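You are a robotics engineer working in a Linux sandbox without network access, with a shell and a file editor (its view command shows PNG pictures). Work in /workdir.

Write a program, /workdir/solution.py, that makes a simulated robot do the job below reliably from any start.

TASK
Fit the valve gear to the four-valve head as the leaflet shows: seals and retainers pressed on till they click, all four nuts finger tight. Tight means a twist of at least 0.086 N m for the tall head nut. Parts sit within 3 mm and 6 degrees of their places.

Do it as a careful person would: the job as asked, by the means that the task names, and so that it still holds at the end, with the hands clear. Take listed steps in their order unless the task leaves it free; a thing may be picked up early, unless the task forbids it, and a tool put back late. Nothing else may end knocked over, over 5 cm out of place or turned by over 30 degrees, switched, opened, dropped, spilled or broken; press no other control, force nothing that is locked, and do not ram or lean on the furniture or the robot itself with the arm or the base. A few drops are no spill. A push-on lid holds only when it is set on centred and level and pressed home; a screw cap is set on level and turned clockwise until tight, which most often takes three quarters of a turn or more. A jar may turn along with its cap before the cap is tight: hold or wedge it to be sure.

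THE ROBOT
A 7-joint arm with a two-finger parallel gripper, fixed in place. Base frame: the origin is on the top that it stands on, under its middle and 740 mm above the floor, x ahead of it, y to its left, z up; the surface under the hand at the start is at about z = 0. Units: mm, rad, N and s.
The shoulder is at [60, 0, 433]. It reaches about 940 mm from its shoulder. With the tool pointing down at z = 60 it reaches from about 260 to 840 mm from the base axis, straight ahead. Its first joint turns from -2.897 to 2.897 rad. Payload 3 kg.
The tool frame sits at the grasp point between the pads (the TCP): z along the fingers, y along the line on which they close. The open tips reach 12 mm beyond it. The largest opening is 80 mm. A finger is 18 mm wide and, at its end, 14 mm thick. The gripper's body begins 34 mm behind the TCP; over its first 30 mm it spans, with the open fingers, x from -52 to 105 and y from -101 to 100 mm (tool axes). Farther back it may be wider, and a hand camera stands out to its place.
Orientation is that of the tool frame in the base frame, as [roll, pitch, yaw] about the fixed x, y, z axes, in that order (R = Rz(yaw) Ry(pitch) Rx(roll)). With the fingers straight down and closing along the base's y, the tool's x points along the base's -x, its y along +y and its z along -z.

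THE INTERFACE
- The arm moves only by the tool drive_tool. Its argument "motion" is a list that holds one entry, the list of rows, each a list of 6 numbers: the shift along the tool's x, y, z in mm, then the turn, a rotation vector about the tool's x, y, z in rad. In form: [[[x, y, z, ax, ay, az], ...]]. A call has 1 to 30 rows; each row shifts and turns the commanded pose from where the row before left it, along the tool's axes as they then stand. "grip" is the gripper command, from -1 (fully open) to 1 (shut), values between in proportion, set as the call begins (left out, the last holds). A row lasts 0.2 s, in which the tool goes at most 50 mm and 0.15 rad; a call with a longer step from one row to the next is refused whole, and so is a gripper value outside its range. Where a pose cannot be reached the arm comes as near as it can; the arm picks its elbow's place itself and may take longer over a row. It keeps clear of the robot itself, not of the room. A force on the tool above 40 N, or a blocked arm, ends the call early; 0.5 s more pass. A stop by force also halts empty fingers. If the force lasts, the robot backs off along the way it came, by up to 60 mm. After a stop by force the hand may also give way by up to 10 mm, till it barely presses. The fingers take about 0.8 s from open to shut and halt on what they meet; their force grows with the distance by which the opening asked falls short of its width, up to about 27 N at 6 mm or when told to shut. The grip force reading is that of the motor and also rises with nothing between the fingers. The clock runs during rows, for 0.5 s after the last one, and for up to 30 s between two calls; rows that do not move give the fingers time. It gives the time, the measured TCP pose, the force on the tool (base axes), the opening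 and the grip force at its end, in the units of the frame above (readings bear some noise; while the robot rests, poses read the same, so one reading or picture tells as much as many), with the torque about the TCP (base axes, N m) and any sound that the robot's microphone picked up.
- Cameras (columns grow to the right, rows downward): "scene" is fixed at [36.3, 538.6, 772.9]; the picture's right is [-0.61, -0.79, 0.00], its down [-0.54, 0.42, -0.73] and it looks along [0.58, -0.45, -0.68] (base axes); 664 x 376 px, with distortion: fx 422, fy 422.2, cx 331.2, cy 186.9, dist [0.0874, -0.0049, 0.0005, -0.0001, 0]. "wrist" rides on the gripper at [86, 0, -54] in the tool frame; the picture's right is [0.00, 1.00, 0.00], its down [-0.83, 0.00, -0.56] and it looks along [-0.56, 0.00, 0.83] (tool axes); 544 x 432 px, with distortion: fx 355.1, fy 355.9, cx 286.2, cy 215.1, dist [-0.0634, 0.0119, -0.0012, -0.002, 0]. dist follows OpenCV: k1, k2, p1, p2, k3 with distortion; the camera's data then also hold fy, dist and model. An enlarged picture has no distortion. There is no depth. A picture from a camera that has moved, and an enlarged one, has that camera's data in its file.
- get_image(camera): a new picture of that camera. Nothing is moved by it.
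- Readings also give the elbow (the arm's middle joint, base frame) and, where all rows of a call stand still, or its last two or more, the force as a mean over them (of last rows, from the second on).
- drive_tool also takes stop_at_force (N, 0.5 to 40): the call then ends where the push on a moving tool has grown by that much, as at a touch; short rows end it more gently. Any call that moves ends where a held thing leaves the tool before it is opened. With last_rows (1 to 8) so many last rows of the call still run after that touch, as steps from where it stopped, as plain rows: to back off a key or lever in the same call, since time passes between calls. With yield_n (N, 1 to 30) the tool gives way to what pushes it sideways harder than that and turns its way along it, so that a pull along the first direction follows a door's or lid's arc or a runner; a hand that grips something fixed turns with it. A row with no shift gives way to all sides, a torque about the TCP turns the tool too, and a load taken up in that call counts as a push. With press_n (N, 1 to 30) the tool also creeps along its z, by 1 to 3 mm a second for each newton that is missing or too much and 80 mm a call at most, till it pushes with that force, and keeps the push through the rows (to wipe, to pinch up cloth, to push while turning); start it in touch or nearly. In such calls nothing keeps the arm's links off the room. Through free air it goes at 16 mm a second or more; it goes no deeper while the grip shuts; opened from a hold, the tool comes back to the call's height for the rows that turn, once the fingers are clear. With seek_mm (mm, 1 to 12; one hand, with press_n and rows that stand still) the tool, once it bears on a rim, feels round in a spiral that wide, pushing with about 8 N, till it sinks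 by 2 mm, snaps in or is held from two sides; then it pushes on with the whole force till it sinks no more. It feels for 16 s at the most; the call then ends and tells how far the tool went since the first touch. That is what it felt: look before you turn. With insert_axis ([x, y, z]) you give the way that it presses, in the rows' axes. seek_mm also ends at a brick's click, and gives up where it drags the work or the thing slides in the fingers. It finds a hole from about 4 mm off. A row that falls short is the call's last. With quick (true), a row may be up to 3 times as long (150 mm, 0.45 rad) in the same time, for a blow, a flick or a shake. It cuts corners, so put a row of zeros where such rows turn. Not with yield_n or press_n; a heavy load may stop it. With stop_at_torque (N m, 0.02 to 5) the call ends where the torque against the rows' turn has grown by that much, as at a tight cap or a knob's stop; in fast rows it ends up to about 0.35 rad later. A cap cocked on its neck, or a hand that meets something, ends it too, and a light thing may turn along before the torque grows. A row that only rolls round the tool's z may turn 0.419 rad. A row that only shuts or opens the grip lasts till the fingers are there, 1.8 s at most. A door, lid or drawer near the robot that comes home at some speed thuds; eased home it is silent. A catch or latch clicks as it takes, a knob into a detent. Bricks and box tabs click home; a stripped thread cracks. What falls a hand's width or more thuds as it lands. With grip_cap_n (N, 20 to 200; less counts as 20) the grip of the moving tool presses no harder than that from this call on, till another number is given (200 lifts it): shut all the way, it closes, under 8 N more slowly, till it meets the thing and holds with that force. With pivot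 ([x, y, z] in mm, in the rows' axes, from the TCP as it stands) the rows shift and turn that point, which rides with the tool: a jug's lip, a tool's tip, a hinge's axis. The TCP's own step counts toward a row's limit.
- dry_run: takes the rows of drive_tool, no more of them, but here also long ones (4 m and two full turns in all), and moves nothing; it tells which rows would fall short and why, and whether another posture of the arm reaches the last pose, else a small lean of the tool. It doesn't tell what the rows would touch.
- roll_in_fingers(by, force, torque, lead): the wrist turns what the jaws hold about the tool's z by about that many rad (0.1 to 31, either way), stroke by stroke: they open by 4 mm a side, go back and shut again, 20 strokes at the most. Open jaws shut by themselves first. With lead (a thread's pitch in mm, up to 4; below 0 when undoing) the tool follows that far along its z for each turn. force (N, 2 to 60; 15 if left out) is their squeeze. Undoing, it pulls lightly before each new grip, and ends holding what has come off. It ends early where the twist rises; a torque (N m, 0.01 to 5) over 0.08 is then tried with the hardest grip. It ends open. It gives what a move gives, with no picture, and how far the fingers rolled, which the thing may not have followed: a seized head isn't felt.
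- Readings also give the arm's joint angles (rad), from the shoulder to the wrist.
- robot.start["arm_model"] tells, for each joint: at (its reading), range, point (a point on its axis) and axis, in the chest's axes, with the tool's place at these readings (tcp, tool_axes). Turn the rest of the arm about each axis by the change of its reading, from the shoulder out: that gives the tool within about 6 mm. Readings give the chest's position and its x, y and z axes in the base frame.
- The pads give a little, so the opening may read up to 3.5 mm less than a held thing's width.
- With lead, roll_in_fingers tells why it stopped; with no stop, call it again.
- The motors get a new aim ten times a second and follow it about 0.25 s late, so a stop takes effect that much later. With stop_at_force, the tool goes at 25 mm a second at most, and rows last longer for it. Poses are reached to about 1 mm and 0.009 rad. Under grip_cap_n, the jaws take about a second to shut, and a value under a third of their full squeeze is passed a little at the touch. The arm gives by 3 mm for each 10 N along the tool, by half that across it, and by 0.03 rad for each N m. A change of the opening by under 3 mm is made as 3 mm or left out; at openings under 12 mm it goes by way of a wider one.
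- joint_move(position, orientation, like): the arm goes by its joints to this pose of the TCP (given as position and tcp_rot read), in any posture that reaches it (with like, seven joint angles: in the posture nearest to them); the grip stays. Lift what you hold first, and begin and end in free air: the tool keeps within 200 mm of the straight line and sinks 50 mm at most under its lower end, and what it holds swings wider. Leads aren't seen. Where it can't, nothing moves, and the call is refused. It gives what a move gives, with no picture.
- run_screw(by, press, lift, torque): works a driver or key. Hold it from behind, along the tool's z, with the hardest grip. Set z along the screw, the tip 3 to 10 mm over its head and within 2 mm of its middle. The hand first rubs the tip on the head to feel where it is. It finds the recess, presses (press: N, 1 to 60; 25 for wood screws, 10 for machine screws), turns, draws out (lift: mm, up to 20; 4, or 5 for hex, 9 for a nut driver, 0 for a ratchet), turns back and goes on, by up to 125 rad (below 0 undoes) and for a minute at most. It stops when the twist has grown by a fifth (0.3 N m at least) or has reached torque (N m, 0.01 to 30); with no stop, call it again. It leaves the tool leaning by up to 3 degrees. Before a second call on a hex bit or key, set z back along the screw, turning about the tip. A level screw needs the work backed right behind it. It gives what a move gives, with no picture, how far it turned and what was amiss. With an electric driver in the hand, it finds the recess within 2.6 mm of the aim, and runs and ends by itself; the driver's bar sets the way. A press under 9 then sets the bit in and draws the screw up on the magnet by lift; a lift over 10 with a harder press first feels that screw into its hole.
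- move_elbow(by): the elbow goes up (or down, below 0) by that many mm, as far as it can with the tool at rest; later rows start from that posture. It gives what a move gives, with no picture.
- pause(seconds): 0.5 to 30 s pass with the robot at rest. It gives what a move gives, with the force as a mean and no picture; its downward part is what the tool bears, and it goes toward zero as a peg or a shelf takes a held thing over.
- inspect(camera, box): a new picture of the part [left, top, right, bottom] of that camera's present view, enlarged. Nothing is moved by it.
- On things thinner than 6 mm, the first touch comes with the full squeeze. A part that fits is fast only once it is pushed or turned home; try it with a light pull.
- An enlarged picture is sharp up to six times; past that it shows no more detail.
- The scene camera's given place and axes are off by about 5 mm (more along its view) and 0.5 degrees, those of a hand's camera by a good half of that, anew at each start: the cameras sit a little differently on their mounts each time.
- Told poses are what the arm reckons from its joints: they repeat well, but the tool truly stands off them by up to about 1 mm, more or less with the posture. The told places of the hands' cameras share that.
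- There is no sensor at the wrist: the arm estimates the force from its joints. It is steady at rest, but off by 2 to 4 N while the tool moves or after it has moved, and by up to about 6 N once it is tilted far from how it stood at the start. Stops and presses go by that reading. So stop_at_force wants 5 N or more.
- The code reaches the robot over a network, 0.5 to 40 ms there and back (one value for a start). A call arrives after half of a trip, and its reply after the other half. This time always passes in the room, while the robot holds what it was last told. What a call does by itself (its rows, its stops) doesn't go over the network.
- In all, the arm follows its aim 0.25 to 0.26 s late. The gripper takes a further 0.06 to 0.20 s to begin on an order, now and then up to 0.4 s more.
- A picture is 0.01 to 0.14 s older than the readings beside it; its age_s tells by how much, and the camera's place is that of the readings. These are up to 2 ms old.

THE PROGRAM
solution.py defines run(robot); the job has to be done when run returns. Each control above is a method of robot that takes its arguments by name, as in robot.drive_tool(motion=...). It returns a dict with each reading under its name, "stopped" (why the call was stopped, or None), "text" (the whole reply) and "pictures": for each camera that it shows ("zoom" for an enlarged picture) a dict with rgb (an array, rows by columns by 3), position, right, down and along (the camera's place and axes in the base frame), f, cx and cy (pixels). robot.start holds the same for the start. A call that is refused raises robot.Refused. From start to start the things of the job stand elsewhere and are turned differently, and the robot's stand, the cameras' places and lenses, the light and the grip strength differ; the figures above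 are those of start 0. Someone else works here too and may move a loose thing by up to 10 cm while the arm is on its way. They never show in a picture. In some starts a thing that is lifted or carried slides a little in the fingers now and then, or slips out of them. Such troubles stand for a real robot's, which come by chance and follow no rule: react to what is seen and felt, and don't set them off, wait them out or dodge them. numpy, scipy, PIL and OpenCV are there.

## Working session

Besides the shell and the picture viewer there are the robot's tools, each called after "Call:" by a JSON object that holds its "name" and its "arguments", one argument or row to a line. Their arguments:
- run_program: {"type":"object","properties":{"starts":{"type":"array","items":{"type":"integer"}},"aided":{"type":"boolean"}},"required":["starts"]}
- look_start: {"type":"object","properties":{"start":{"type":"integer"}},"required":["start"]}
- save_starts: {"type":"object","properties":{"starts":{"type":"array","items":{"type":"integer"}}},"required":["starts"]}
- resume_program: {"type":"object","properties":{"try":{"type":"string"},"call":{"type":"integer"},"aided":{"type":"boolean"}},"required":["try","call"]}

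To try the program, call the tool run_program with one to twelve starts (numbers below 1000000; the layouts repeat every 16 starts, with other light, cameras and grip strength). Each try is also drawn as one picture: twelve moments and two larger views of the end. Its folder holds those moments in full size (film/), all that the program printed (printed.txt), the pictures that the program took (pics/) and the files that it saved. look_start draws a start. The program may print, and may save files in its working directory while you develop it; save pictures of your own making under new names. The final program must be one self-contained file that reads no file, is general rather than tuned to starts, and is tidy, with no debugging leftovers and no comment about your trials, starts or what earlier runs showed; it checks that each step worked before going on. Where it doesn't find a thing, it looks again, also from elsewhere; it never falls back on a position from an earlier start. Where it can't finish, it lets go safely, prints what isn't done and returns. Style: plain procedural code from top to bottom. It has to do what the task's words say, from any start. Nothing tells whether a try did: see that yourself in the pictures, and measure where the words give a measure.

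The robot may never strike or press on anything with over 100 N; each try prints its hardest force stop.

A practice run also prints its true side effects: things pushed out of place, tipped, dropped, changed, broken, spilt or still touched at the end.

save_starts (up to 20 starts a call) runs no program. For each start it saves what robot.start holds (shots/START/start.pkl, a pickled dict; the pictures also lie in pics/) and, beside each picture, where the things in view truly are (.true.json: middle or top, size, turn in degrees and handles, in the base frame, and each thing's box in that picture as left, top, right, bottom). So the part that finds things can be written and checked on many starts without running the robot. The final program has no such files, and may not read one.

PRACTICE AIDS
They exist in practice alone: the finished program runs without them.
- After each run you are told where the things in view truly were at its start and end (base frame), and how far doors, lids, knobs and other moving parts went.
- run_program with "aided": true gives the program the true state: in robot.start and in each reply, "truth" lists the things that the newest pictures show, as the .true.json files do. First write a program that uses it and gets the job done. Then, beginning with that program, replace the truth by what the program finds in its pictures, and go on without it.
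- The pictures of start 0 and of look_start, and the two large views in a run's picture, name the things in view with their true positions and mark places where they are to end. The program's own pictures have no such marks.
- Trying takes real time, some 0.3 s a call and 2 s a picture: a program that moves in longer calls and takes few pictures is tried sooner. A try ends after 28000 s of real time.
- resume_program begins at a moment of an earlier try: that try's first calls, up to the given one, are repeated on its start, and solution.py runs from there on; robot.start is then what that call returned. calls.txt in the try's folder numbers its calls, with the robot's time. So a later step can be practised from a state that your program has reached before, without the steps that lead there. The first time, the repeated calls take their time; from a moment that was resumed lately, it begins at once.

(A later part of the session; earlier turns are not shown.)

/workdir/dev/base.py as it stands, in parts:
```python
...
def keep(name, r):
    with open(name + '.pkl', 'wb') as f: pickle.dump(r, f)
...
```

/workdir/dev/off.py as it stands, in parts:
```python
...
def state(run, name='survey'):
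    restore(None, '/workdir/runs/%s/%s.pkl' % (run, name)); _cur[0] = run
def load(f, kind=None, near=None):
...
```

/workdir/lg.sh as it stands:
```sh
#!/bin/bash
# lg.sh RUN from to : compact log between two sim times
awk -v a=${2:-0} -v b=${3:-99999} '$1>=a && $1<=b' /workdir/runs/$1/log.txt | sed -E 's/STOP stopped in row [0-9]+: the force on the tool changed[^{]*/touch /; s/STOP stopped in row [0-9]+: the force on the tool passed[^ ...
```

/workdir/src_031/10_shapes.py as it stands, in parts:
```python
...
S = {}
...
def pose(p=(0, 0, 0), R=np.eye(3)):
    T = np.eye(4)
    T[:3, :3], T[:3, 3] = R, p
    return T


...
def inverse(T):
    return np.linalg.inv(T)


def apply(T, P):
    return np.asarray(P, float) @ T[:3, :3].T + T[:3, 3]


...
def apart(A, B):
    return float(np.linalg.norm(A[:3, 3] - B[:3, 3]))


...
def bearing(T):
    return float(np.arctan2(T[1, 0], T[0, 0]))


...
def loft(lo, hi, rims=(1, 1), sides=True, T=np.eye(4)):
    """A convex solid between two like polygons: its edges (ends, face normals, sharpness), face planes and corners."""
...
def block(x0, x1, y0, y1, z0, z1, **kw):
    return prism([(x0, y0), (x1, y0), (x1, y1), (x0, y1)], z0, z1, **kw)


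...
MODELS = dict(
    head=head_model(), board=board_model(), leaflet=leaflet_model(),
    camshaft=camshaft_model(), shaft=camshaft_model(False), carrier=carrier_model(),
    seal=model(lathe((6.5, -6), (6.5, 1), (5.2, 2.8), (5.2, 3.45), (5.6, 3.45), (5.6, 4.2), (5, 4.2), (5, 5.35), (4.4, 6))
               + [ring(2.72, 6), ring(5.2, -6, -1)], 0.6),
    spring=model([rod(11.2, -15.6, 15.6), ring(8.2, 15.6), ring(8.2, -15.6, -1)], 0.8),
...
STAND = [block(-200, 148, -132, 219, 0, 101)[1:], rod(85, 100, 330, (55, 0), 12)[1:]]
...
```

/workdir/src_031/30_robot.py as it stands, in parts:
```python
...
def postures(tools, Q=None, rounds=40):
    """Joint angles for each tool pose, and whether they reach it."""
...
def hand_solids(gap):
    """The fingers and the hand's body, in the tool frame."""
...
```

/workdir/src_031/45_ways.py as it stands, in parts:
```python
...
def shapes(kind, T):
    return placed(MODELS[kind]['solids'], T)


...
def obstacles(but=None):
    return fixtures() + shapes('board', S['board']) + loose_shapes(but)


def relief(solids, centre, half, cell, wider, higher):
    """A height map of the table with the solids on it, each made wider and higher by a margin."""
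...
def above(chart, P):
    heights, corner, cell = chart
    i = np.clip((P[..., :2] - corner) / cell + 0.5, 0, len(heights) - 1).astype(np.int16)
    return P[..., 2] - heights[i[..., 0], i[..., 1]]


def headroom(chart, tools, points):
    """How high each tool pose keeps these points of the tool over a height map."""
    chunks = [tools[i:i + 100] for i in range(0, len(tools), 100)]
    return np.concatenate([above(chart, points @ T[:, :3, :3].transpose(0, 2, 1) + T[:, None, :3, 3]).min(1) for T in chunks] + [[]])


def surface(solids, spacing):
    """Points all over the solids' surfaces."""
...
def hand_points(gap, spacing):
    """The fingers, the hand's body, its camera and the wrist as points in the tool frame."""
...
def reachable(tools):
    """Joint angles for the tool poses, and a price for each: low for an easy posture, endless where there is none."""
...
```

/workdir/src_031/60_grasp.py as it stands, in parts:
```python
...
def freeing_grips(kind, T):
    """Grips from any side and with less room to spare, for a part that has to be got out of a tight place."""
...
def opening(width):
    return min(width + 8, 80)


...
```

View /tmp/m.png

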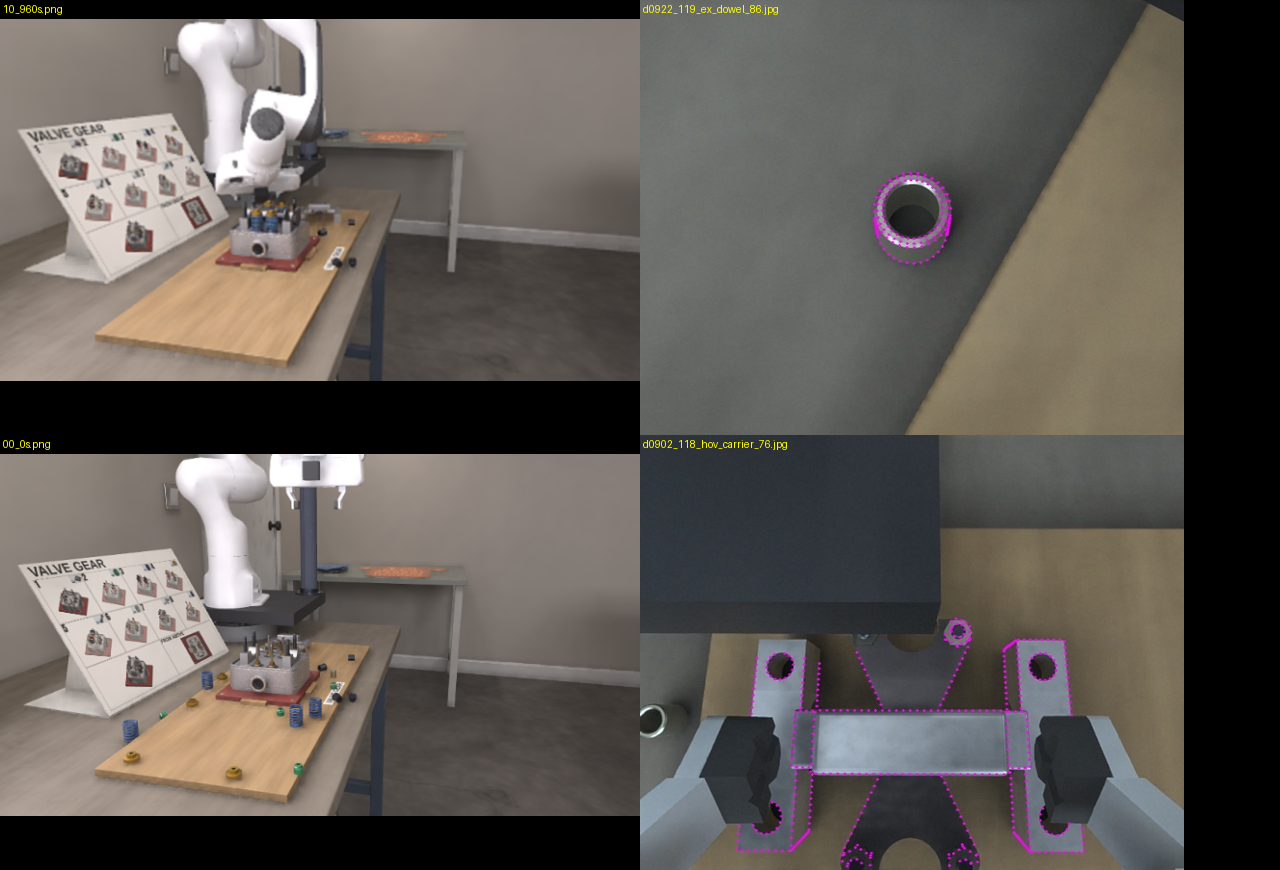

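```bash
cd /workdir/dev && cat > t_blk2.py <<'E'
from off import *
import sys
f = sys.argv[1]
pic, poses = load(f)
for t in S['things']: t['failed'] = []
t = min(S['things'], key=lambda t: apart(t['T'], poses[0])); t['T'] = poses[0]
grips = freeing_grips(t['kind'], t['T'])
tools = t['T'] @ np.array([g[0] for g in grips]); widths = np.array([g[1] for g in grips])
own = relief(shapes(t['kind'], t['T']), t['T'][:3,3], 260, 1, 0.3, 0)[0]
heights, corner, cell = relief(obstacles(t), t['T'][:3,3], 260, 1, 0, 0.3)
chart = np.maximum(heights, own), corner, cell
ok = tools[:,2,2] < -0.62
h = np.full(len(tools), -999.)
for w in set(widths):
    i = np.flatnonzero(ok & (widths == w)); hh = headroom(chart, tools[i], hand_points(opening(w), 30)); i = i[hh > -2]
    h[i] = headroom(chart, tools[i], hand_points(opening(w), 2.5))
i = np.flatnonzero(h > 0); print(len(i))
Q, okk = postures(tools[i]); r = reachable(tools[i])[1]
for j, q, o, rr in list(zip(i, Q, okk, r))[::max(1, len(i)//25)]:
    print(round(h[j],2), widths[j], tools[j,:3,2], tools[j,:3,0], inverse(grips[j][0])[:3,3], round(grips[j][2],1), q, o, rr)
E
time python3 t_blk2.py /workdir/runs/031_start3/d0922_119_ex_dowel_86.pkl
```

```text
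0
real	0m4.580s
user	0m4.297s
sys	0m0.348s
```

```bash
cd /workdir/dev && cat >> t_blk2.py <<'E'
i = np.flatnonzero((abs(tools[:,1,1]) > 0.97) & (tools[:,0,2] < -0.6) & (abs(tools[:,2,1]) < 0.25))
print(len(i))
hs = []
for j in i:
    P = apply(tools[j], hand_points(opening(widths[j]), 2.5)); a = above(chart, P); k = a.argmin()
    hs.append((a[k], j, P[k], apply(inverse(tools[j]), P[k])))
for a, j, p, q in sorted(hs, key=lambda c: -c[0])[:14]:
    print(round(a,2), widths[j], tools[j,:3,2], tools[j,:3,0], inverse(grips[j][0])[:3,3], 'hit', p, q, reachable(tools[j:j+1])[1])
print(STAND[0][1].min(0), STAND[0][1].max(0))
E
time python3 t_blk2.py /workdir/runs/031_start3/d0922_119_ex_dowel_86.pkl
```

```text
0
1774
-13.13 9 [-0.63 -0.2  -0.75] [-0.77 -0.    0.64] [-9.    0.85 16.  ] hit [225.52  20.79  50.35] [ -24. -104.  -32.] [0.3]
-13.9 9 [-0.63 -0.2  -0.75] [-0.77 -0.    0.64] [-6.    0.94 17.  ] hit [228.46  20.89  49.19] [ -24. -104.  -32.] [0.28]
-14.02 9 [-0.63 -0.2  -0.75] [-0.77 -0.    0.64] [-9.    0.85 15.  ] hit [224.89  20.59  49.6 ] [ -24. -104.  -32.] [0.3]
-14.81 10 [-0.63 -0.2  -0.75] [-0.77 -0.    0.64] [-6.    0.81 16.  ] hit [227.82  20.82  48.42] [ -24. -104.  -32.] [0.28]
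-15.57 9 [-0.63 -0.2  -0.75] [-0.77 -0.    0.64] [-3.    0.94 17.  ] hit [230.76  20.89  47.26] [ -24. -104.  -32.] [0.26]
-15.57 10 [-0.63 -0.2  -0.75] [-0.77 -0.    0.64] [-6.    0.72 15.  ] hit [227.17  20.72  47.65] [ -24. -104.  -32.] [0.28]
-16.34 10 [-0.63 -0.2  -0.75] [-0.77 -0.    0.64] [-3.    0.81 16.  ] hit [230.11  20.82  46.49] [ -24. -104.  -32.] [0.26]
-16.46 10 [-0.63 -0.2  -0.75] [-0.77 -0.    0.64] [-6.    0.66 14.  ] hit [226.54  20.57  46.89] [ -24. -104.  -32.] [0.28]
-16.51 10 [-0.63 -0.2  -0.75] [-0.77 -0.    0.64] [-9.    0.76 14.  ] hit [224.25  20.48  48.84] [ -24. -104.  -32.] [0.3]
-17.1 9 [-0.63 -0.2  -0.75] [-0.77 -0.    0.64] [-0.    0.94 17.  ] hit [233.06  20.89  45.33] [ -24. -104.  -32.] [0.24]
-17.24 10 [-0.63 -0.2  -0.75] [-0.77 -0.    0.64] [-3.    0.72 15.  ] hit [229.47  20.72  45.73] [ -24. -104.  -32.] [0.26]
-17.39 10 [-0.63 -0.2  -0.75] [-0.77 -0.    0.64] [-9.    0.76 13.  ] hit [223.62  20.28  48.09] [ -24. -104.  -32.] [0.3]
-18.01 10 [-0.63 -0.2  -0.75] [-0.77 -0.    0.64] [ 0.    0.81 16.  ] hit [232.41  20.82  44.56] [ -24. -104.  -32.] [0.24]
-18.1 9 [-0.63 -0.2  -0.75] [ 0.77  0.   -0.64] [ 9.   -0.85 16.  ] hit [277.61 143.34  -5.8 ] [100. -18. -47.] [0.3]
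[-200. -132.    0.] [148. 219. 101.]
real	0m13.214s
user	0m12.916s
sys	0m0.287s
```

```bash
cd /workdir/dev && cat > t_blk3.py <<'E'
from off import *
import sys
for run in ('028_start3', '030_start3', '031_start3'):
    try:
        state(run); print(run, S['leaflet'][:3,3], np.degrees(bearing(S['leaflet'])), S['board'][:3,3])
    except Exception as e: print(run, e)
f = sys.argv[1]
pic, poses = load(f)
t = min(S['things'], key=lambda t: apart(t['T'], poses[0])); t['T'] = T = poses[0]; kind = t['kind']
own = relief(shapes(t['kind'], t['T']), t['T'][:3,3], 260, 1, 0.3, 0)[0]
heights, corner, cell = relief(obstacles(t), t['T'][:3,3], 260, 1, 0, 0.3)
chart = np.maximum(heights, own), corner, cell
rng = np.random.default_rng(0)
N = 60000
h, tl, ln = rng.uniform(0, 2*np.pi, N), rng.uniform(-1.3, 1.3, N), rng.uniform(-0.6, 0.6, N)
R = Rotation.from_euler('ZYX', np.c_[h, np.pi + tl, ln]).as_matrix()
ends = [np.split(corners, 2) for _, corners in MODELS[kind]['solids']]
points = np.concatenate([np.linspace(a, b, int(abs(b - a)[0, 2] / 1.3) + 2).reshape(-1, 3) for a, b in ends])
offsets = np.array([(x, 0, z) for x in range(-9, 10, 3) for z in (6, 8, *range(10, 18))])
tools = np.tile(np.eye(4), (N,1,1)); tools[:,:3,:3] = R; tools[:,:3,3] = T[:3,3] - R[:,:,2]*15
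hh = headroom(relief(obstacles(t), T[:3,3], 260, 1, -6, -6), tools, hand_points(17, 30)); keep = np.flatnonzero(hh > -6); print(len(keep))
res = []
for k in keep[:3000]:
    H = inverse(T) @ pose(T[:3,3], R[k])
    x, y, z = np.moveaxis(points @ H[:3, :3] + offsets[:, None], 2, 0)
    depth = np.minimum(np.minimum(8.77 - abs(x), 12 - z), (17.8 - abs(x) - z) * 0.71)
    sides = np.where(depth > -0.7, [y, -y], -99); extent = sides.max(2); touching = sides > extent[..., None] - 0.5
    hold = (touching * depth).max(2).min(0); contacts = (touching * (x + 1j * z)).sum(2) / touching.sum(2)
    width, centre = extent.sum(0), (extent[0] - extent[1]) / 2
    for i in np.flatnonzero((hold > 0.8) & (width > 10)):
        res.append((T @ H @ pose((0, centre[i], 0) - offsets[i]), round(width[i]) - 3, hold[i], abs(contacts[0][i]-contacts[1][i]), k))
tools = np.array([r[0] for r in res]); widths = np.array([r[1] for r in res]); h = np.full(len(res), -99.)
for w in set(widths):
    i = np.flatnonzero(widths == w); a = headroom(chart, tools[i], hand_points(opening(w), 30)); i = i[a > 0]
    h[i] = headroom(chart, tools[i], hand_points(opening(w), 2.5))
i = np.flatnonzero(h > 0); print(len(res), 'free', len(i), 'rots', len({res[j][4] for j in i}))
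r = reachable(tools[i])[1]; print('reachable', np.isfinite(r).sum())
for m in (0.7, 2, 4):
    c = relief(obstacles(t), T[:3,3], 260, 1, m, 1.0); print(m, sum(headroom(c, tools[j:j+1], hand_points(opening(widths[j]), 2.5))[0] > 0 for j in i[:300]))
for j, rr in sorted(zip(i, r), key=lambda c: -res[c[0]][2])[:20]:
    print(round(h[j],2), widths[j], 'z', tools[j,:3,2], 'x', tools[j,:3,0], 'y', tools[j,:3,1], 'hold', round(res[j][2],1), round(res[j][3],1), round(rr,2))
E
time python3 t_blk3.py /workdir/runs/031_start3/d0922_119_ex_dowel_86.pkl
```

```text
028_start3 [415.07  43.31   0.  ] 175.63658177398338 [440.17 259.82   0.  ]
030_start3 [Errno 2] No such file or directory: '/workdir/runs/030_start3/survey.pkl'
031_start3 [414.64  43.2    0.  ] 175.65019743204647 [440.18 259.78   0.  ]
656
28820 free 0 rots 0
reachable 0
0.7 0
2 0
4 0
real	0m2.539s
user	0m2.620s
sys	0m0.059s
```

```bash
cd /workdir/dev && cat > /tmp/hp.py <<'E'
import os
SP = float(os.environ.get('SP', 3))
def hand_points(gap, spacing, s=SP):
    camera = [(74, -63 + s), (100, -51 + 1.3 * s), (111 + 1.3 * s, -70), (92, -85 - 1.3 * s)]
    bulk = [block(-18 - 2 * s, 18 + 2 * s, -101 - s, 101 + s, -50, -34 + s), block(-25 - 3 * s, 25 + 3 * s, -101 - s, 101 + s, -108, -50),
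            block(-52 - s, 31, -17 - s, 17 + s, -88, -47.5 + s), loft(*([(x, y, z) for x, z in camera] for y in (-15 - s, 15 + s))),
            block(24, 90, -15 - s, 15 + s, -92, -61 + s), block(-52, 52, -90, 52, -150, -108)]
    return np.r_[surface(hand_solids(gap)[1:], spacing), surface([piece[1:] for piece in bulk], 4 + 1.5 * spacing)]
E
sed -e '/^import sys/a exec(open("/tmp/hp.py").read())' -e '/^for run in/,/except/d' -e 's/\[:20\]/[:8]/' t_blk3.py > t_blk4.py
for s in 0 1 2; do echo SP $s; SP=$s python3 t_blk4.py /workdir/runs/031_start3/d0922_119_ex_dowel_86.pkl; done
```

```text
SP 0
1571
61224 free 10 rots 8
reachable 10
0.7 2
2 0
4 0
0.24 9 z [-0.65 -0.27 -0.71] x [-0.67 -0.24  0.7 ] y [-0.36  0.93 -0.02] hold 2.2 0.6 0.19
0.15 9 z [-0.71 -0.29 -0.64] x [-0.6  -0.23  0.77] y [-0.37  0.93 -0.01] hold 1.9 0.1 0.08
0.95 9 z [-0.65 -0.27 -0.71] x [-0.67 -0.24  0.7 ] y [-0.36  0.93 -0.02] hold 1.4 0.5 0.19
0.61 9 z [-0.68 -0.29 -0.67] x [-0.63 -0.23  0.74] y [-0.37  0.93 -0.03] hold 1.3 0.2 0.12
0.28 9 z [-0.67 -0.27 -0.69] x [-0.62 -0.31  0.72] y [-0.41  0.91  0.05] hold 1.2 0.4 0.13
0.13 9 z [-0.63 -0.28 -0.73] x [-0.7  -0.21  0.68] y [-0.34  0.94 -0.06] hold 1.2 0.5 0.23
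0.66 9 z [-0.67 -0.27 -0.69] x [-0.66 -0.21  0.72] y [-0.34  0.94 -0.03] hold 1.2 0.4 0.15
0.17 9 z [-0.69 -0.28 -0.66] x [-0.64 -0.19  0.75] y [-0.33  0.94 -0.05] hold 1.1 0.4 0.11
SP 1
1181
48515 free 0 rots 0
reachable 0
0.7 0
2 0
4 0
SP 2
874
36912 free 0 rots 0
reachable 0
0.7 0
2 0
4 0
```

```bash
cd /workdir && ./lg.sh 031_start0 1720 1760 190; echo; ./lg.sh 031_start8 630 660 190; echo; ./lg.sh 031_start8 795 815 190; echo;  ./lg.sh 031_start8 1000 1020 190; echo; ./lg.sh 031_start10 690 712 190; echo; ./lg.sh 031_start15 312 335 190; echo; ./lg.sh 031_start4 1055 1080 190; echo; ./lg.sh 031_start13 195 220 190
```

```text
1720.8 examine nut 58 0.84 [432.89 121.01 18.5 ] [-1.25 0.92 -0.29] 90
1720.8 plan 5.02 width 14.5 tool z [-0.2 -0.74 -0.64] G [-2. 0. 9.] set -32
1724.3 hover 0.71 [-0.08 -0.15 0. ] 90
1734.9 miss [ 1.5 -0.29 -0.83 -0.39 0.13 -0.4 ]
1734.9 ! p [435.1 128.3 27.7] F [0.9 0.1 0.9] gap 14.2 40N 
1736.2 gap 14.2 of 14.5
1737.5 place [-105.18 -109.99 20.4 2.12 7.81 30.47]
1748.2 ! p [651.9 120.1 28.1] F [-1.3 -1.1 2.6] gap 14.2 touch 
1757.8 examine nut 62 0.87 [644.51 120.46 20. ] [ 0.79 0.4 -1.63] 0
1757.8 plan 0.0 width 13 tool z [-0. -0. -1.] G [-0. 0. 10.] direct

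 639.8 hover 0.88 [ 0.4 -0.16 0. ] 0
 645.0 resync [ 7.07 5. -3.33 -0.26 0.61 0.39]
 645.0 miss [ 7.07 5. -3.33 -0.26 0.61 0.39]
 645.0 TAKE FAILED
 645.9 resync [-7.51 -4.53 3.65 0.19 -0.43 -0.18]
 652.1 examine retainer 58 0.81 [352.68 418.5 10.05] [-2.14 1.97 -5.93] 55
 652.1 plan 5.66 width 22.0 tool z [-0.02 -0.7 -0.71] G [1.78 0. 7.77] set -10
 658.6 hover 0.82 [-0.03 0.33 -0.68] 54

 796.6 examine camshaft 149 0.67 [340.19 225.02 34.75] [-0.44 -0.32 -0.53] 1
 796.6 plan 0.04 width 26.8 tool z [-0.02 -0. -1. ] G [ -0. -45.6 23.7] direct
 802.2 hover 0.76 [ 0.09 0.18 -0.02] 0
 806.3 ! p [340.1 270.7 58. ] F [-1.3 1.8 0.1] gap 34.7 40N 
 808.5 miss [ 0.39 -0.11 0.41 -0.06 -0.13 0.15]
 809.4 gap 26.2 of 26.8
 810.7 inhand 0.74 [0.3 0.06 0.21] [ 0.08 8.38 -0.07]
 810.7 place [240.38 -79.75 28.41 -1.01 -8.34 -14.89]

1000.0 examine carrier 383 0.79 [219.96 294.88 11.76] [0.13 0.03 0.02] 0
1000.0 plan 4.39 width 17.1 tool z [-0.29 0.18 -0.94] G [11.63 -0. 40.95] set -20
1009.7 hover 0.71 [-0.05 0.02 0.42] 0
1011.8 ! p [223.5 293.4 55.9] F [0.1 0.2 2.8] gap 25.1 40N 
1013.3 miss [ 0.47 -0.48 -1.51 0.09 -0. -0.1 ]
1014.4 gap 17.7 of 17.1
1015.7 place [270.46 -34.21 11.35 0. 0. -29.9 ]

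 690.6 cpu 153
 690.6 ===== retainer [-33. 15. 104.]
 694.1 examine retainer 74 0.82 [268.17 111.24 6. ] [-0.65 -0.49 0. ] 0
 694.1 plan 5.12 width 22.0 tool z [-0.32 0.28 -0.91] G [-3.47 0. 7.87] set 20
 699.8 hover 0.84 [-0.22 0.45 0. ] 0
 703.0 ! p [268. 111.2 15.2] F [ 0.6 1.4 -0.4] gap 30.2 40N 
 704.8 miss [ 0.09 -0.33 -0.62 0.02 0.21 -0.11]
 705.7 gap 21.0 of 22.0
 707.0 place [-210.58 10.24 17.94 -4.83 -1.29 -0.03]

 318.3 hover 0.83 [0.79 0.82 0. ] 0
 324.5 ! p [858.5 169.7 15.3] F [1.2 0.3 0.4] gap 20.8 40N 
 326.1 miss [ 0.12 -0.18 -0.38 -0.05 0.19 0.08]
 327.5 gap 8.2 of 13.0
 328.8 place [-194.3 10. 17.35 -0. -0. -119.92]

1060.6 examine carrier 388 0.81 [ 295.56 -183.98 11.63] [1.03 0.1 0.42] 0
1060.6 plan 1.05 width 17.1 tool z [-0. 0. -1.] G [ 0. 0. 42.5] direct
1065.7 hover 0.67 [-0.17 0.45 -1.09] 0
1069.3 miss [ 0.04 -0.23 -0.07 0.15 0.19 0. ]
1069.3 ! p [ 295.3 -183.7 53.1] F [0.7 1.2 5.8] gap 17.7 40N 
1070.2 gap 17.7 of 17.1
1071.5 inhand 0.15 [ 0.08 -0.13 -0.14] [-0.23 0.73 0.32]
1071.5 place [225.17 -78.72 11.35 0. 0. 14.79]

 202.3 hover 0.85 [ 0.07 -0.13 0.01] 0
 211.1 miss [ 0.09 -0.03 0.61 -0.09 -0. 0.11]
 212.0 gap 4.1 of 13
 212.9 TAKE FAILED
 217.1 examine seal 98 0.89 [711.62 228.46 18. ] [ 0.22 -1.04 0. ] 0
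 217.1 plan 0.0 width 13 tool z [ 0. -0. -1.] G [-0. 0. 8.5] direct
```

```bash
cd /workdir && grep -h "force on the tool passed" runs/031_*/log.txt | cut -c1-330; head -c 600 runs/031_start8/calls.txt; echo; awk '$2+0>800 && $2+0<812' runs/031_start8/calls.txt | cut -c1-260 | head -20; grep -n "80[0-9]\.[0-9]" runs/031_start8/calls.txt | cut -c1-250 | head
```

```text
1734.9     ! p [435.1 128.3  27.7] F [0.9 0.1 0.9] gap 14.2 STOP stopped in row 1: the force on the tool passed its limit at 40 N (the readings are from after the stop); the c 
 703.0     ! p [268.  111.2  15.2] F [ 0.6  1.4 -0.4] gap 30.2 STOP stopped in row 5: the force on the tool passed its limit at 40 N (the readings are from after the stop); the c 
 324.5     ! p [858.5 169.7  15.3] F [1.2 0.3 0.4] gap 20.8 STOP stopped in row 4: the force on the tool passed its limit at 40 N (the readings are from after the stop); the c 
1069.3     ! p [ 295.3 -183.7   53.1] F [0.7 1.2 5.8] gap 17.7 STOP stopped in row 1: the force on the tool passed its limit at 40 N (the readings are from after the stop); the c 
 806.3     ! p [340.1 270.7  58. ] F [-1.3  1.8  0.1] gap 34.7 STOP stopped in row 5: the force on the tool passed its limit at 40 N (the readings are from after the stop); the c 
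1011.8     ! p [223.5 293.4  55.9] F [0.1 0.2 2.8] gap 25.1 STOP stopped in row 4: the force on the tool passed its limit at 40 N (the readings are from after the stop); the c 
1 1.2 s drive_tool
2 7.6 s drive_tool
3 7.6 s inspect
4 7.6 s inspect
5 8.0 s inspect
6 8.6 s inspect
7 10.1 s drive_tool
8 10.2 s inspect
9 11.2 s inspect
10 13.7 s inspect
11 16.0 s inspect
12 16.0 s inspect
13 16.1 s inspect
14 16.2 s inspect
15 16.2 s inspect
16 16.9 s inspect
17 18.0 s inspect
18 18.7 s inspect
19 19.9 s inspect
20 20.6 s inspect
21 24.3 s inspect
22 25.6 s inspect
23 26.9 s inspect
24 30.4 s inspect
25 31.8 s inspect
26 34.5 s inspect
27 38.8 s inspect
28 41.6 s inspect
29 42.5 s inspect
30 45.1 s inspect
31 46.6 s inspect
32 49.7 s inspect
33 50.8 s inspect
34 53.5 s in
515 802.2 s drive_tool
516 802.2 s inspect
517 806.3 s drive_tool
518 808.5 s drive_tool
519 809.4 s drive_tool
520 810.7 s drive_tool
521 810.7 s inspect
515:515 802.2 s drive_tool
516:516 802.2 s inspect
517:517 806.3 s drive_tool
518:518 808.5 s drive_tool
519:519 809.4 s drive_tool
1022:1022 1800.2 s drive_tool
1023:1023 1801.9 s drive_tool
1024:1024 1803.3 s drive_tool
1025:1025 1804.4 s drive_tool
1026:1026 1806.1 s drive_tool
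```

```bash
cd /workdir && diff -r src src_031 && echo same; sed -n 508,522p runs/031_start8/calls.txt; ./lg.sh 031_start8 770 812 220; ls runs/031_start8 | grep -v "^d[0-9]" | head -40
```

```text
same
508 789.1 s drive_tool
509 790.0 s drive_tool
510 791.5 s drive_tool
511 792.6 s drive_tool
512 793.9 s drive_tool
513 796.6 s drive_tool
514 796.6 s inspect
515 802.2 s drive_tool
516 802.2 s inspect
517 806.3 s drive_tool
518 808.5 s drive_tool
519 809.4 s drive_tool
520 810.7 s drive_tool
521 810.7 s inspect
522 812.0 s drive_tool
 771.0 inhand 0.94 [ 0.03 0.15 -0.05] [ 0.28 -0.04 -0.04]
 775.7 head 0.75 [ 0.18 -0.26 -0.06]
 775.7 inhand 0.93 [ 0.06 0. -0.02] [ 0.3 0.04 -0.04]
 782.3 ! p [523.7 275.6 119.9] F [-0.4 0.7 2. ] gap 12.4 touch 
 784.4 lower 0.3 F 2.2 miss [0.09 0.12]
 790.0 ! p [523.2 276. 123.8] F [-0.4 0.9 0. ] gap 9.0 touch 
 791.5 lower 1.1 F 1.0 miss [-0.26 0.64]
 791.5 ! p [523.4 275.8 122.4] F [-7.8 -3.2 18.5] gap 9.0 {'heard': 'snap'}
 792.6 press 7 -0.3 F 20.3
 793.9 cpu 202
 793.9 ===== camshaft [ 0. 0. 89.]
 796.6 examine camshaft 149 0.67 [340.19 225.02 34.75] [-0.44 -0.32 -0.53] 1
 796.6 plan 0.04 width 26.8 tool z [-0.02 -0. -1. ] G [ -0. -45.6 23.7] direct
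 802.2 hover 0.76 [ 0.09 0.18 -0.02] 0
 806.3 ! p [340.1 270.7 58. ] F [-1.3 1.8 0.1] gap 34.7 40N 
 808.5 miss [ 0.39 -0.11 0.41 -0.06 -0.13 0.15]
 809.4 gap 26.2 of 26.8
 810.7 inhand 0.74 [0.3 0.06 0.21] [ 0.08 8.38 -0.07]
 810.7 place [240.38 -79.75 28.41 -1.01 -8.34 -14.89]
calls.txt
film
film.png
log.txt
pics
printed.txt
s00.pkl
s01.pkl
s02.pkl
s03.pkl
s04.pkl
s05.pkl
s06.pkl
s07.pkl
s08.pkl
s09.pkl
s10.pkl
s11.pkl
s12.pkl
s13.pkl
s14.pkl
s15.pkl
s16.pkl
s17.pkl
s18.pkl
s19.pkl
solution.py
survey.pkl
```

```bash
cd /workdir && diff runs/031_start8/solution.py <(cat src/*.py exp/dbg.py) && echo same; grep -n "def take" -A22 runs/031_start8/solution.py | head -30; grep -h " ! " runs/031_start8/log.txt | sed -n 1,6p | cut -c1-400; tail -5 runs/031_start8/printed.txt
```

```text
same
1325:def take(thing, seat):
1326-    """Pick a part up. False if it isn't in the hand afterwards."""
1327-    thing['blocked'] = False
1328-    way = examine(thing) and aim_at(thing, seat)
1329-    if not way:
1330-        return False
1331-    kind, goal, width = thing['kind'], thing['T'] @ way['H'], way['width']
1332-    drive(shift(z=20) @ goal)
1333-    settle(goal, step=5, stop_at_force=10)
1334-    G, squeeze = inverse(way['H']), 5 if kind == 'seal' else 0
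1335-    G[[0, 2], 3] = (inverse(S['tool']) @ thing['T'])[[0, 2], 3]
1336-    log('  miss', vec(inverse(goal) @ S['tool']))  #D
1337-    if apart(S['tool'], goal) < 2.5:
1338-        jaws(squeeze)
1339-        log('  gap', S['gap'], 'of', width); S['lifted'] = S['t']  #D
1340-        if max(squeeze + 2, (width - 7) * way['direct']) < S['gap'] < width + 6:
1341-            S['held'] = {**thing, **way, 'G': G, 'empty': squeeze + 1.5}
1342-            if rise(goal[2, 3] + 14, 4, stop_at_force=18) or not S['held']:
1343-                forget(thing)
1344-                return S['held'] is not None
1345-        let_go(opening(width))
1346-    log('  TAKE FAILED')  #D
1347-    thing['failed'].append(goal)
 147.2     ! p [457.1 246.6 115. ] F [-0.4  4.2  1. ] gap 11.7 STOP stopped in row 8: the force on the tool changed by as much as was asked; the commanded pose now lies on the ro 
 158.3     ! p [457.4 245.2 102.7] F [-0.8  1.1  1.7] gap 7.8 STOP stopped in row 4: the force on the tool changed by as much as was asked; the commanded pose now lies on the ro 
 161.9     ! p [456.9 245.4 102.8] F [-1.1  1.2  0.5] gap 7.8 STOP stopped in row 2: the force on the tool changed by as much as was asked; the commanded pose now lies on the ro 
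 165.2     ! p [457.2 245.3 102.6] F [-2.7  0.7  8.4] gap 7.8 STOP stopped in row 2: the force on the tool changed by as much as was asked; the commanded pose now lies on the ro 
 166.2     ! p [456.7 245.6 101.4] F [-8.6 -3.5 25.8] gap 7.8  {'heard': 'snap'}
 205.3     ! p [457.7 275.5 102.6] F [-0.3  1.6  0.2] gap 7.1 STOP stopped in row 4: the force on the tool changed by as much as was asked; the commanded pose now lies on the ro 
The valve gear is fitted and all four nuts are tight.
```

```bash
cd /workdir && ./lg.sh 031_start10 855 1400 130 | grep -v " ! \| miss \| gap " | head -120
```

```text
 855.3 examine camshaft 112 0.57 [399.36 -16.43 28.52] [-0.01 0.62 -0.14] 68
 855.3 plan 5.61 width 26.8 tool z [-0.26 0.46 -0.85] G [ 0. -45.6 23.7] set 50
 860.8 hover 0.68 [0.14 0.1 0.01] 57
 860.8 plan 5.6 width 26.8 tool z [-0.34 0.59 -0.73] G [ 0. -45.6 23.7] set 50
 866.8 hover 0.68 [-0.11 0.26 0.09] 62
 866.8 plan 5.61 width 26.8 tool z [-0.3 0.53 -0.79] G [ 0. -45.6 23.7] set 50
 872.5 hover 0.68 [ 0.22 -0.28 -0.24] 58
 872.5 AIM FAILED
 878.1 examine camshaft 118 0.58 [399.44 -16.24 28.91] [-0.17 0.1 0.52] 94
 878.1 plan 4.35 width 26.8 tool z [-0.35 0.6 -0.72] G [ 0. 45.6 23.7] set 50
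 889.9 hover 0.73 [ 0.34 -0.74 -0.82] 55
 889.9 plan 8.72 width 26.8 tool z [-0.38 0.67 -0.64] G [ 0. -45.6 23.7] set 50
 902.5 hover 0.67 [-0.2 0.66 0.34] 57
 910.1 place [-210.58 10.18 28.35 -35.8 46.7 68.78]
 919.9 examine camshaft 118 0.58 [389.09 36.96 28.29] [-0.44 1.16 -1.2 ] 61
 919.9 plan 5.75 width 26.8 tool z [-0.34 0.6 -0.72] G [ 0. -45.6 23.7] set 50
 924.9 hover 0.68 [ 0.52 -0.43 -0.12] 55
 924.9 plan 5.75 width 26.8 tool z [-0.38 0.67 -0.64] G [ 0. -45.6 23.7] set 50
 930.8 hover 0.67 [-0.02 -0.06 -0.04] 57
 938.5 place [-180.58 -49.81 28.35 -35.8 46.7 68.78]
 948.2 examine camshaft 121 0.59 [452.29 16.34 28.48] [-0.8 1.37 -0.43] 62
 948.2 plan 5.73 width 26.8 tool z [-0.34 0.6 -0.73] G [ 0. -45.6 23.7] set 50
 953.1 hover 0.67 [ 0.31 -0.17 -0.35] 67
 953.1 plan 5.61 width 26.8 tool z [-0.26 0.48 -0.84] G [ 0. -45.6 23.7] set 50
 958.4 hover 0.68 [ 0.13 -0.06 -0.14] 56
 958.4 plan 5.73 width 26.8 tool z [-0.37 0.66 -0.65] G [ 0. -45.6 23.7] set 50
 964.1 hover 0.66 [-0.01 -0.52 0.42] 56
 971.6 place [-255.58 -79.82 28.35 -35.8 46.7 68.78]
 981.1 examine camshaft 117 0.59 [421.07 -58.91 28.87] [-0.1 0.76 -0.63] 69
 981.1 plan 5.59 width 26.8 tool z [-0.24 0.45 -0.86] G [ 0. -45.6 23.7] set 50
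 986.5 hover 0.68 [-0.01 0.22 -0.74] 57
 986.5 plan 5.59 width 26.8 tool z [-0.33 0.59 -0.74] G [ 0. -45.6 23.7] set 50
 992.4 hover 0.69 [-0.13 -0.1 0.47] 59
1001.1 place [-270.58 10.18 28.29 -32.58 42.49 69.86]
1010.7 examine camshaft 126 0.6 [332.23 18.04 28.98] [-14.17 23.68 -1.5 ] 145
1010.7 plan 6.17 width 26.8 tool z [ 0.39 -0.59 -0.7 ] G [-0. 45.6 23.7] set -32
1019.6 hover 0.65 [ 0.49 -0.11 -0.66] 104
1019.6 plan 6.33 width 26.8 tool z [-0.14 0.25 -0.96] G [ 0. -45.6 23.7] set 50
1031.2 hover 0.68 [-0.41 0.47 -0.23] 144
1031.2 plan 6.17 width 26.8 tool z [ 0.38 -0.58 -0.72] G [-0. 45.6 23.7] set -32
1041.7 hover 0.64 [ 0.08 -0.13 0.2 ] 145
1049.2 place [-180.59 55.19 28.35 -35.41 61.39 52.5 ]
1071.5 examine camshaft 149 0.62 [369.73 121.39 28.75] [-9.12 32.73 -0.45] 170
1071.5 plan 11.3 width 26 tool z [-0.43 0.03 -0.9 ] G [ 0. -0. 4.] set 25
1077.4 hover 0.61 [-0.13 0.02 -0.35] 176
1077.4 plan 11.43 width 26 tool z [-0.34 0.01 -0.94] G [ 0. -0. 4.] set 20
1082.9 hover 0.56 [0. 0.04 0.11] 170
1082.9 plan 11.31 width 26 tool z [-0.31 -0.09 -0.95] G [ 0. -0. 4.] set 20
1088.4 hover 0.57 [ 0.02 -0.11 -0.14] 173
1098.4 place [-240.58 -34.82 28.35 -44.14 -164.48 -3.86]
1111.7 examine camshaft 143 0.62 [401.12 -16.67 28.51] [1.11 0.52 0.12] 160
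1111.7 plan 7.04 width 26.8 tool z [-0.62 -0.15 -0.77] G [ 0. -45.6 23.7] set 50
1124.3 hover 0.78 [ 0.44 0.05 -0.68] 169
1124.3 plan 6.78 width 26.8 tool z [-0.63 -0.16 -0.76] G [ 0. -45.6 23.7] set 50
1130.0 hover 0.79 [-0.09 -0.2 -0.25] 171
1137.4 place [-210.58 10.18 28.35 120.73 32.3 -101.3 ]
1153.8 examine camshaft 154 0.63 [390.01 36.68 28.85] [ 0.8 0.49 -0.95] 41
1153.8 plan 0.44 width 26.8 tool z [ 0.18 0.71 -0.68] G [-0. 45.6 23.7] direct
1163.1 hover 0.69 [ 0.09 0.59 -0.3 ] 92
1163.1 plan 6.16 width 26.8 tool z [-0.1 -0.3 -0.95] G [ 0. -45.6 23.7] set 50
1174.3 hover 0.7 [-0.37 -0.72 -0.56] 101
1174.3 plan 6.38 width 26.8 tool z [-0.1 -0.32 -0.94] G [ 0. -45.6 23.7] set 50
1179.3 hover 0.7 [0.19 0.2 0.49] 101
1186.4 place [-240.59 55.18 28.33 -54.31 54.35 77.56]
1198.2 examine camshaft 101 0.56 [315.97 66.69 28.69] [-20.31 20.09 -0.65] 167
1198.2 plan 6.71 width 26.8 tool z [ 0.55 -0.49 -0.68] G [-0. 45.6 23.7] set -32
1207.2 hover 0.63 [ 0.65 -0.37 -0.67] 172
1207.2 plan 6.83 width 26.8 tool z [ 0.55 -0.49 -0.68] G [-0. 45.6 23.7] set -32
1211.8 hover 0.68 [-0.07 -0.08 0.66] 162
1211.8 plan 6.43 width 26.8 tool z [ 0.58 -0.53 -0.62] G [ 0. 45.6 23.7] set -32
1216.7 hover 0.68 [ 0.08 0.03 -0.11] 160
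1223.9 place [-180.58 -49.81 28.35 -50.51 65.88 62.38]
1243.9 examine camshaft 108 0.58 [453.89 14.03 27.94] [ 0.8 -0.8 -1. ] 75
1243.9 plan 5.62 width 26.8 tool z [-0.19 0.38 -0.91] G [ 0. -45.6 23.7] set 50
1254.2 hover 0.72 [-0.45 0.64 0.16] 80
1254.2 plan 5.61 width 26.8 tool z [-0.16 0.31 -0.94] G [ 0. -45.6 23.7] set 50
1259.2 hover 0.71 [-0.01 0.03 -0.05] 81
1272.8 place [-180.59 55.19 28.29 -26.1 45.24 55.96]
1282.3 examine camshaft -58 0.36 [366.58 131.11 28.33] [-11.85 41.81 -1.2 ] 8
1286.9 examine camshaft -141 0.22 [367.07 134.87 38.34] [-11.36 45.56 8.81] 31
1286.9 SEEK camshaft [378.43 89.3 29.53] 1 1
1292.1 big camshaft 0 0.57 [365.59 132.7 29.15 84.36 -62.48 80.91]
1297.5 examine camshaft 172 0.68 [365.93 132.88 28.74] [ 0.34 0.18 -0.41] 150
1297.5 plan 10.81 width 26 tool z [-0.31 -0.09 -0.95] G [ 0. -0. 4.] set 20
1303.5 hover 0.59 [-0.15 -0.04 -0.35] 151
1313.7 place [-240.58 -34.82 28.31 139.26 -80.48 37.32]
1325.2 examine camshaft 160 0.65 [399.14 -17.47 28.66] [-0.65 -0.31 0.25] 154
1325.2 plan 5.89 width 26.8 tool z [-0.6 0.18 -0.78] G [-0. 45.6 23.7] set 50
1335.5 hover 0.75 [ 0.63 0.02 -0.66] 150
1342.3 place [-270.58 10.18 28.33 16.97 -63.45 26.64]
1357.6 examine camshaft 161 0.66 [347.94 -6.8 28.74] [ 0.62 -0.14 -4.71] 56
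1357.6 plan 0.48 width 26.8 tool z [ 0.17 0.6 -0.78] G [-0. 45.6 23.7] direct
1368.1 hover 0.72 [-0.26 0.14 -0.26] 56
1374.8 inhand 0.68 [0.27 0.12 0.44] [-0.29 0.65 -0.06]
1384.1 head 0.76 [-0.35 -0.52 -0.01]
1384.1 inhand 0.68 [ 0.08 -0.02 0.09] [ 0.07 -1. -0.08]
1392.4 seen 0.72 [ 0.18 -0.6 0.25 -0.03 -1.03 -0.09]
1392.4 cpu 350
1392.4 ===== dowel [23. 44. 92.]
1395.4 examine dowel 24 0.77 [634.74 244.13 20. ] [ 0. -0.7 0. ] 0
1395.4 plan 1.1 width 12 tool z [ 0. -0. -1.] G [ 0. -0. 15.] direct
```

```bash
cd /workdir && for s in 0 2 3 4 5 7 9 11 13 15; do echo "--- $s"; awk '/===== camshaft/{f=1} /===== dowel/{f=0} f' runs/031_start$s/log.txt | grep -v " ! \| miss \| gap \|cpu\|head" | sed -E 's/ +/ /g' | cut -c1-120 | head -24; done
```

```text
--- 0
 690.2 ===== camshaft [ 0. 0. 89.]
 694.0 examine camshaft 157 0.67 [402.69 43.87 32.87] [-0.3 -0.31 -0.69] 3
 694.0 plan 0.1 width 26.8 tool z [-0.1 -0.04 -0.99] G [ -0. -45.6 23.7] direct
 699.0 hover 0.77 [ 0.45 -0. -0.18] 4
 707.6 inhand 0.73 [-0.34 0.17 0.76] [-0.19 1.97 -0.14]
 711.1 inhand 0.76 [-0.03 -0.01 0.13] [-0.08 0.51 -0.03]
 721.1 seen 0.77 [ 0.3 0.36 -0.27 -0.12 0.43 -0.13]
--- 2
 953.4 ===== camshaft [ 0. 0. 89.]
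 956.5 examine camshaft 174 0.68 [356.61 144.65 27.76] [0.31 0.68 1.54] 9
 956.5 plan 0.64 width 26.8 tool z [-0.16 -0.01 -0.99] G [-0. 45.6 23.7] direct
 963.2 hover 0.7 [-0.07 -0.21 -0.34] 15
 963.2 plan 0.83 width 26.8 tool z [-0.06 -0.01 -1. ] G [-0. 45.6 23.7] direct
 968.3 hover 0.72 [0.2 0.04 0.6 ] 9
 968.3 plan 0.65 width 26.8 tool z [-0.16 -0.01 -0.99] G [-0. 45.6 23.7] direct
 973.2 hover 0.69 [-0.01 -0. -0.24] 9
 982.2 inhand 0.71 [ 0.58 0. -0.24] [ 0.42 -1.92 -0.07]
 989.7 inhand 0.69 [ 0.15 -0.05 -0.04] [-0.06 -0.8 0.13]
1002.6 seen 0.82 [-0.04 0.72 -0.33 -0.1 6.8 0.16]
1002.6 INSERT FAILED
1005.4 examine camshaft 177 0.71 [540.14 210.08 89.36] [-0.49 -0.52 -0.28] 2
1005.4 plan 0.01 width 26.8 tool z [ 0.03 0. -1. ] G [-0. 45.6 23.7] direct
1012.0 hover 0.8 [ 0.21 -0.13 -0.15] 3
1023.3 inhand 0.71 [ 0.09 0.06 -0.36] [-0.05 2.47 -0.09]
1026.8 inhand 0.75 [ 0.05 -0.03 -0.02] [ 0.08 -0.79 0.11]
1035.0 seen 0.79 [ 0.36 -0.06 -0.2 -0.18 2.93 0. ]
--- 3
 817.7 ===== camshaft [ 0. 0. 89.]
 821.0 examine camshaft 134 0.65 [290.66 224.81 34.93] [ 0.08 0.16 -0.58] 5
 821.0 plan 0.2 width 26.8 tool z [-0.19 0. -0.98] G [ -0. -45.6 23.7] direct
 827.1 hover 0.75 [-0.21 -0.02 -0.08] 2
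 834.6 inhand 0.73 [ 0.45 0.14 -0.07] [-0.06 4.6 -0.11]
 838.7 inhand 0.76 [0. 0.01 0.06] [-0.05 0.93 -0.02]
 847.0 seen 0.81 [-0.02 0.25 0.11 0.07 -1.39 -0.03]
--- 4
 797.8 ===== camshaft [ 0. 0. 89.]
 802.0 examine camshaft 175 0.68 [ 80.46 -297.75 16.52] [ 0.76 -0.07 -0.48] 168
 802.0 plan 7.17 width 26.8 tool z [-0.73 -0.01 -0.68] G [ 0. -45.6 23.7] set -32
 808.5 hover 0.63 [ 0.03 0.48 -0.96] 168
 816.5 place [224.78 -78.71 28.35 150.03 -0.2 99.3 ]
 836.9 swing False [-1.49 0.24 0.89 2.59 -0.56 0.83 -0.12] [-0.53 0.14 -0.04 2.61 -0.3 0.75 -0.31]
 840.0 examine camshaft 44 0.55 [ 338.55 -216.36 27.27] [-0.31 -2.8 -3.31] 99
 840.0 plan 6.09 width 26.8 tool z [-0.01 0.1 -0.99] G [-0. 45.6 23.7] set 50
 847.8 hover 0.71 [ 0.07 -0.34 0.03] 101
 855.7 place [224.78 -78.71 28.35 -35.9 -46.65 -68.96]
 866.9 examine camshaft 171 0.67 [ 340.84 -212.83 28.18] [ 1.12 1.09 -0.17] 55
 866.9 plan 0.85 width 26.8 tool z [ 0.59 0.14 -0.8 ] G [ -0. -45.6 23.7] direct
 876.2 hover 0.64 [-0.59 -0.35 -1. ] 54
 884.2 inhand 0.64 [ 0.91 0.1 -0.16] [-0.55 2.17 -0.15]
 893.6 inhand 0.76 [ 0.17 0.12 -0.08] [-0.11 0.81 -0.12]
 901.5 seen 0.8 [ 0.21 0.47 -0.31 -0.01 4.21 0.06]
--- 5
 771.2 ===== camshaft [ 0. 0. 89.]
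 775.8 swing False [0.37 0.59 0.71 2.26 0.05 1.11 0.56] [1.05 0.45 0.05 2.24 0.41 1.18 0.27]
 778.3 examine camshaft 131 0.64 [116.67 343.22 21.06] [-0.07 -0.11 -0.03] 16
 778.3 plan 0.8 width 26.8 tool z [ 0.17 -0.1 -0.98] G [-0. 45.6 23.7] direct
 787.2 hover 0.67 [-0.62 0.05 -0.43] 17
 796.6 inhand 0.73 [ 0.45 0.04 -0.65] [ 0.21 1.27 -0.12]
 805.4 inhand 0.59 [-0.41 -0.56 2.68] [ 1.5 -0.91 0.07]
 813.8 seen 0.71 [-0.12 0.03 -0.09 0.02 1.74 0.15]
--- 7
 850.5 ===== camshaft [ 0. 0. 89.]
 854.8 swing False [-1.56 0.62 0.82 2.34 -0.01 1.05 0.63] [-0.75 0.42 0.06 2.32 0.45 1.13 0.27]
 857.6 examine camshaft 119 0.61 [ 368.58 -117.03 21.11] [-0.02 -0.39 -0.79] 12
 857.6 plan 0.41 width 26.8 tool z [-0.26 -0.08 -0.96] G [ -0. -45.6 23.7] direct
 872.4 hover 0.68 [-0.16 0.62 0.42] 15
 872.4 plan 0.33 width 26.8 tool z [-0.34 -0.05 -0.94] G [ -0. -45.6 23.7] direct
 882.4 hover 0.67 [ 0.09 -0.06 -0.01] 13
 882.4 plan 0.39 width 26.8 tool z [-0.28 -0.08 -0.96] G [ -0. -45.6 23.7] direct
 891.8 hover 0.67 [-0.04 -0.07 0.05] 14
 906.2 inhand 0.65 [-0.25 0.08 0.23] [ 0.24 -1.52 0.31]
 915.8 inhand 0.75 [-0.24 0.08 0.37] [-0.54 -1.07 -0.41]
 922.8 seen 0.77 [ 0.14 0.23 -0.13 -0.12 -0.59 -0.08]
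--- 9
 796.8 ===== camshaft [ 0. 0. 89.]
 801.2 swing False [-0.68 0.63 0.9 2.44 -0.11 1.01 0.65] [0.26 0.38 0.05 2.42 0.44 1.09 0.22]
 804.1 examine camshaft 169 0.69 [294.44 182.51 21. ] [-0.17 0.66 -1.65] 15
 804.1 plan 1.16 width 26.8 tool z [-0.01 -0.22 -0.98] G [-0. 45.6 23.7] direct
 813.7 hover 0.74 [-0.35 0.77 0.78] 20
 813.7 plan 1.52 width 26.8 tool z [ 0.07 -0.15 -0.99] G [-0. 45.6 23.7] direct
 822.5 hover 0.75 [-0.03 -0.33 -0.86] 15
 822.5 plan 1.18 width 26.8 tool z [-0. -0.21 -0.98] G [-0. 45.6 23.7] direct
 831.5 hover 0.74 [0.31 0.39 1.48] 15
 847.9 inhand 0.7 [1.67 0.15 1.2 ] [-0.26 -0. -0.56]
 856.3 inhand 0.66 [ 0.22 -0.11 -0.07] [-0.11 -0.3 0.19]
 868.2 seen 0.76 [-0.05 0.11 0. -0.13 1.56 0.03]
--- 11
--- 13
 841.6 ===== camshaft [ 0. 0. 89.]
 844.6 examine camshaft 160 0.67 [456.22 331.92 27.63] [ 0.09 -0.16 -0.42] 10
 844.6 plan 0.1 width 26.8 tool z [-0.03 0.18 -0.98] G [ -0. -45.6 23.7] direct
 851.0 hover 0.72 [-0.18 -0.3 0.81] 9
 859.0 inhand 0.71 [-0.22 0.19 0.29] [-0.46 0.93 0.27]
 863.5 inhand 0.77 [0.01 0. 0.08] [ 0.11 0.81 -0.16]
 872.0 seen 0.8 [ 0.08 0.26 0.14 0.02 -0.71 0.02]
--- 15
 829.7 ===== camshaft [ 0. 0. 89.]
 832.7 examine camshaft 180 0.71 [324.01 153.19 27.5 ] [ 0.52 -0.99 -0.7 ] 17
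 832.7 plan 0.96 width 26.8 tool z [-0.1 0.31 -0.94] G [ -0. -45.6 23.7] direct
 843.9 hover 0.76 [ 0.02 0.69 -0.66] 16
 855.7 inhand 0.74 [-0.2 0.11 -0.28] [-0.02 0.8 -0.32]
 859.8 inhand 0.79 [-0.06 0.07 0.28] [-0.35 -0.13 -0.16]
 867.0 seen 0.79 [-0.34 0.34 0.11 0. 0.19 -0.05]
```

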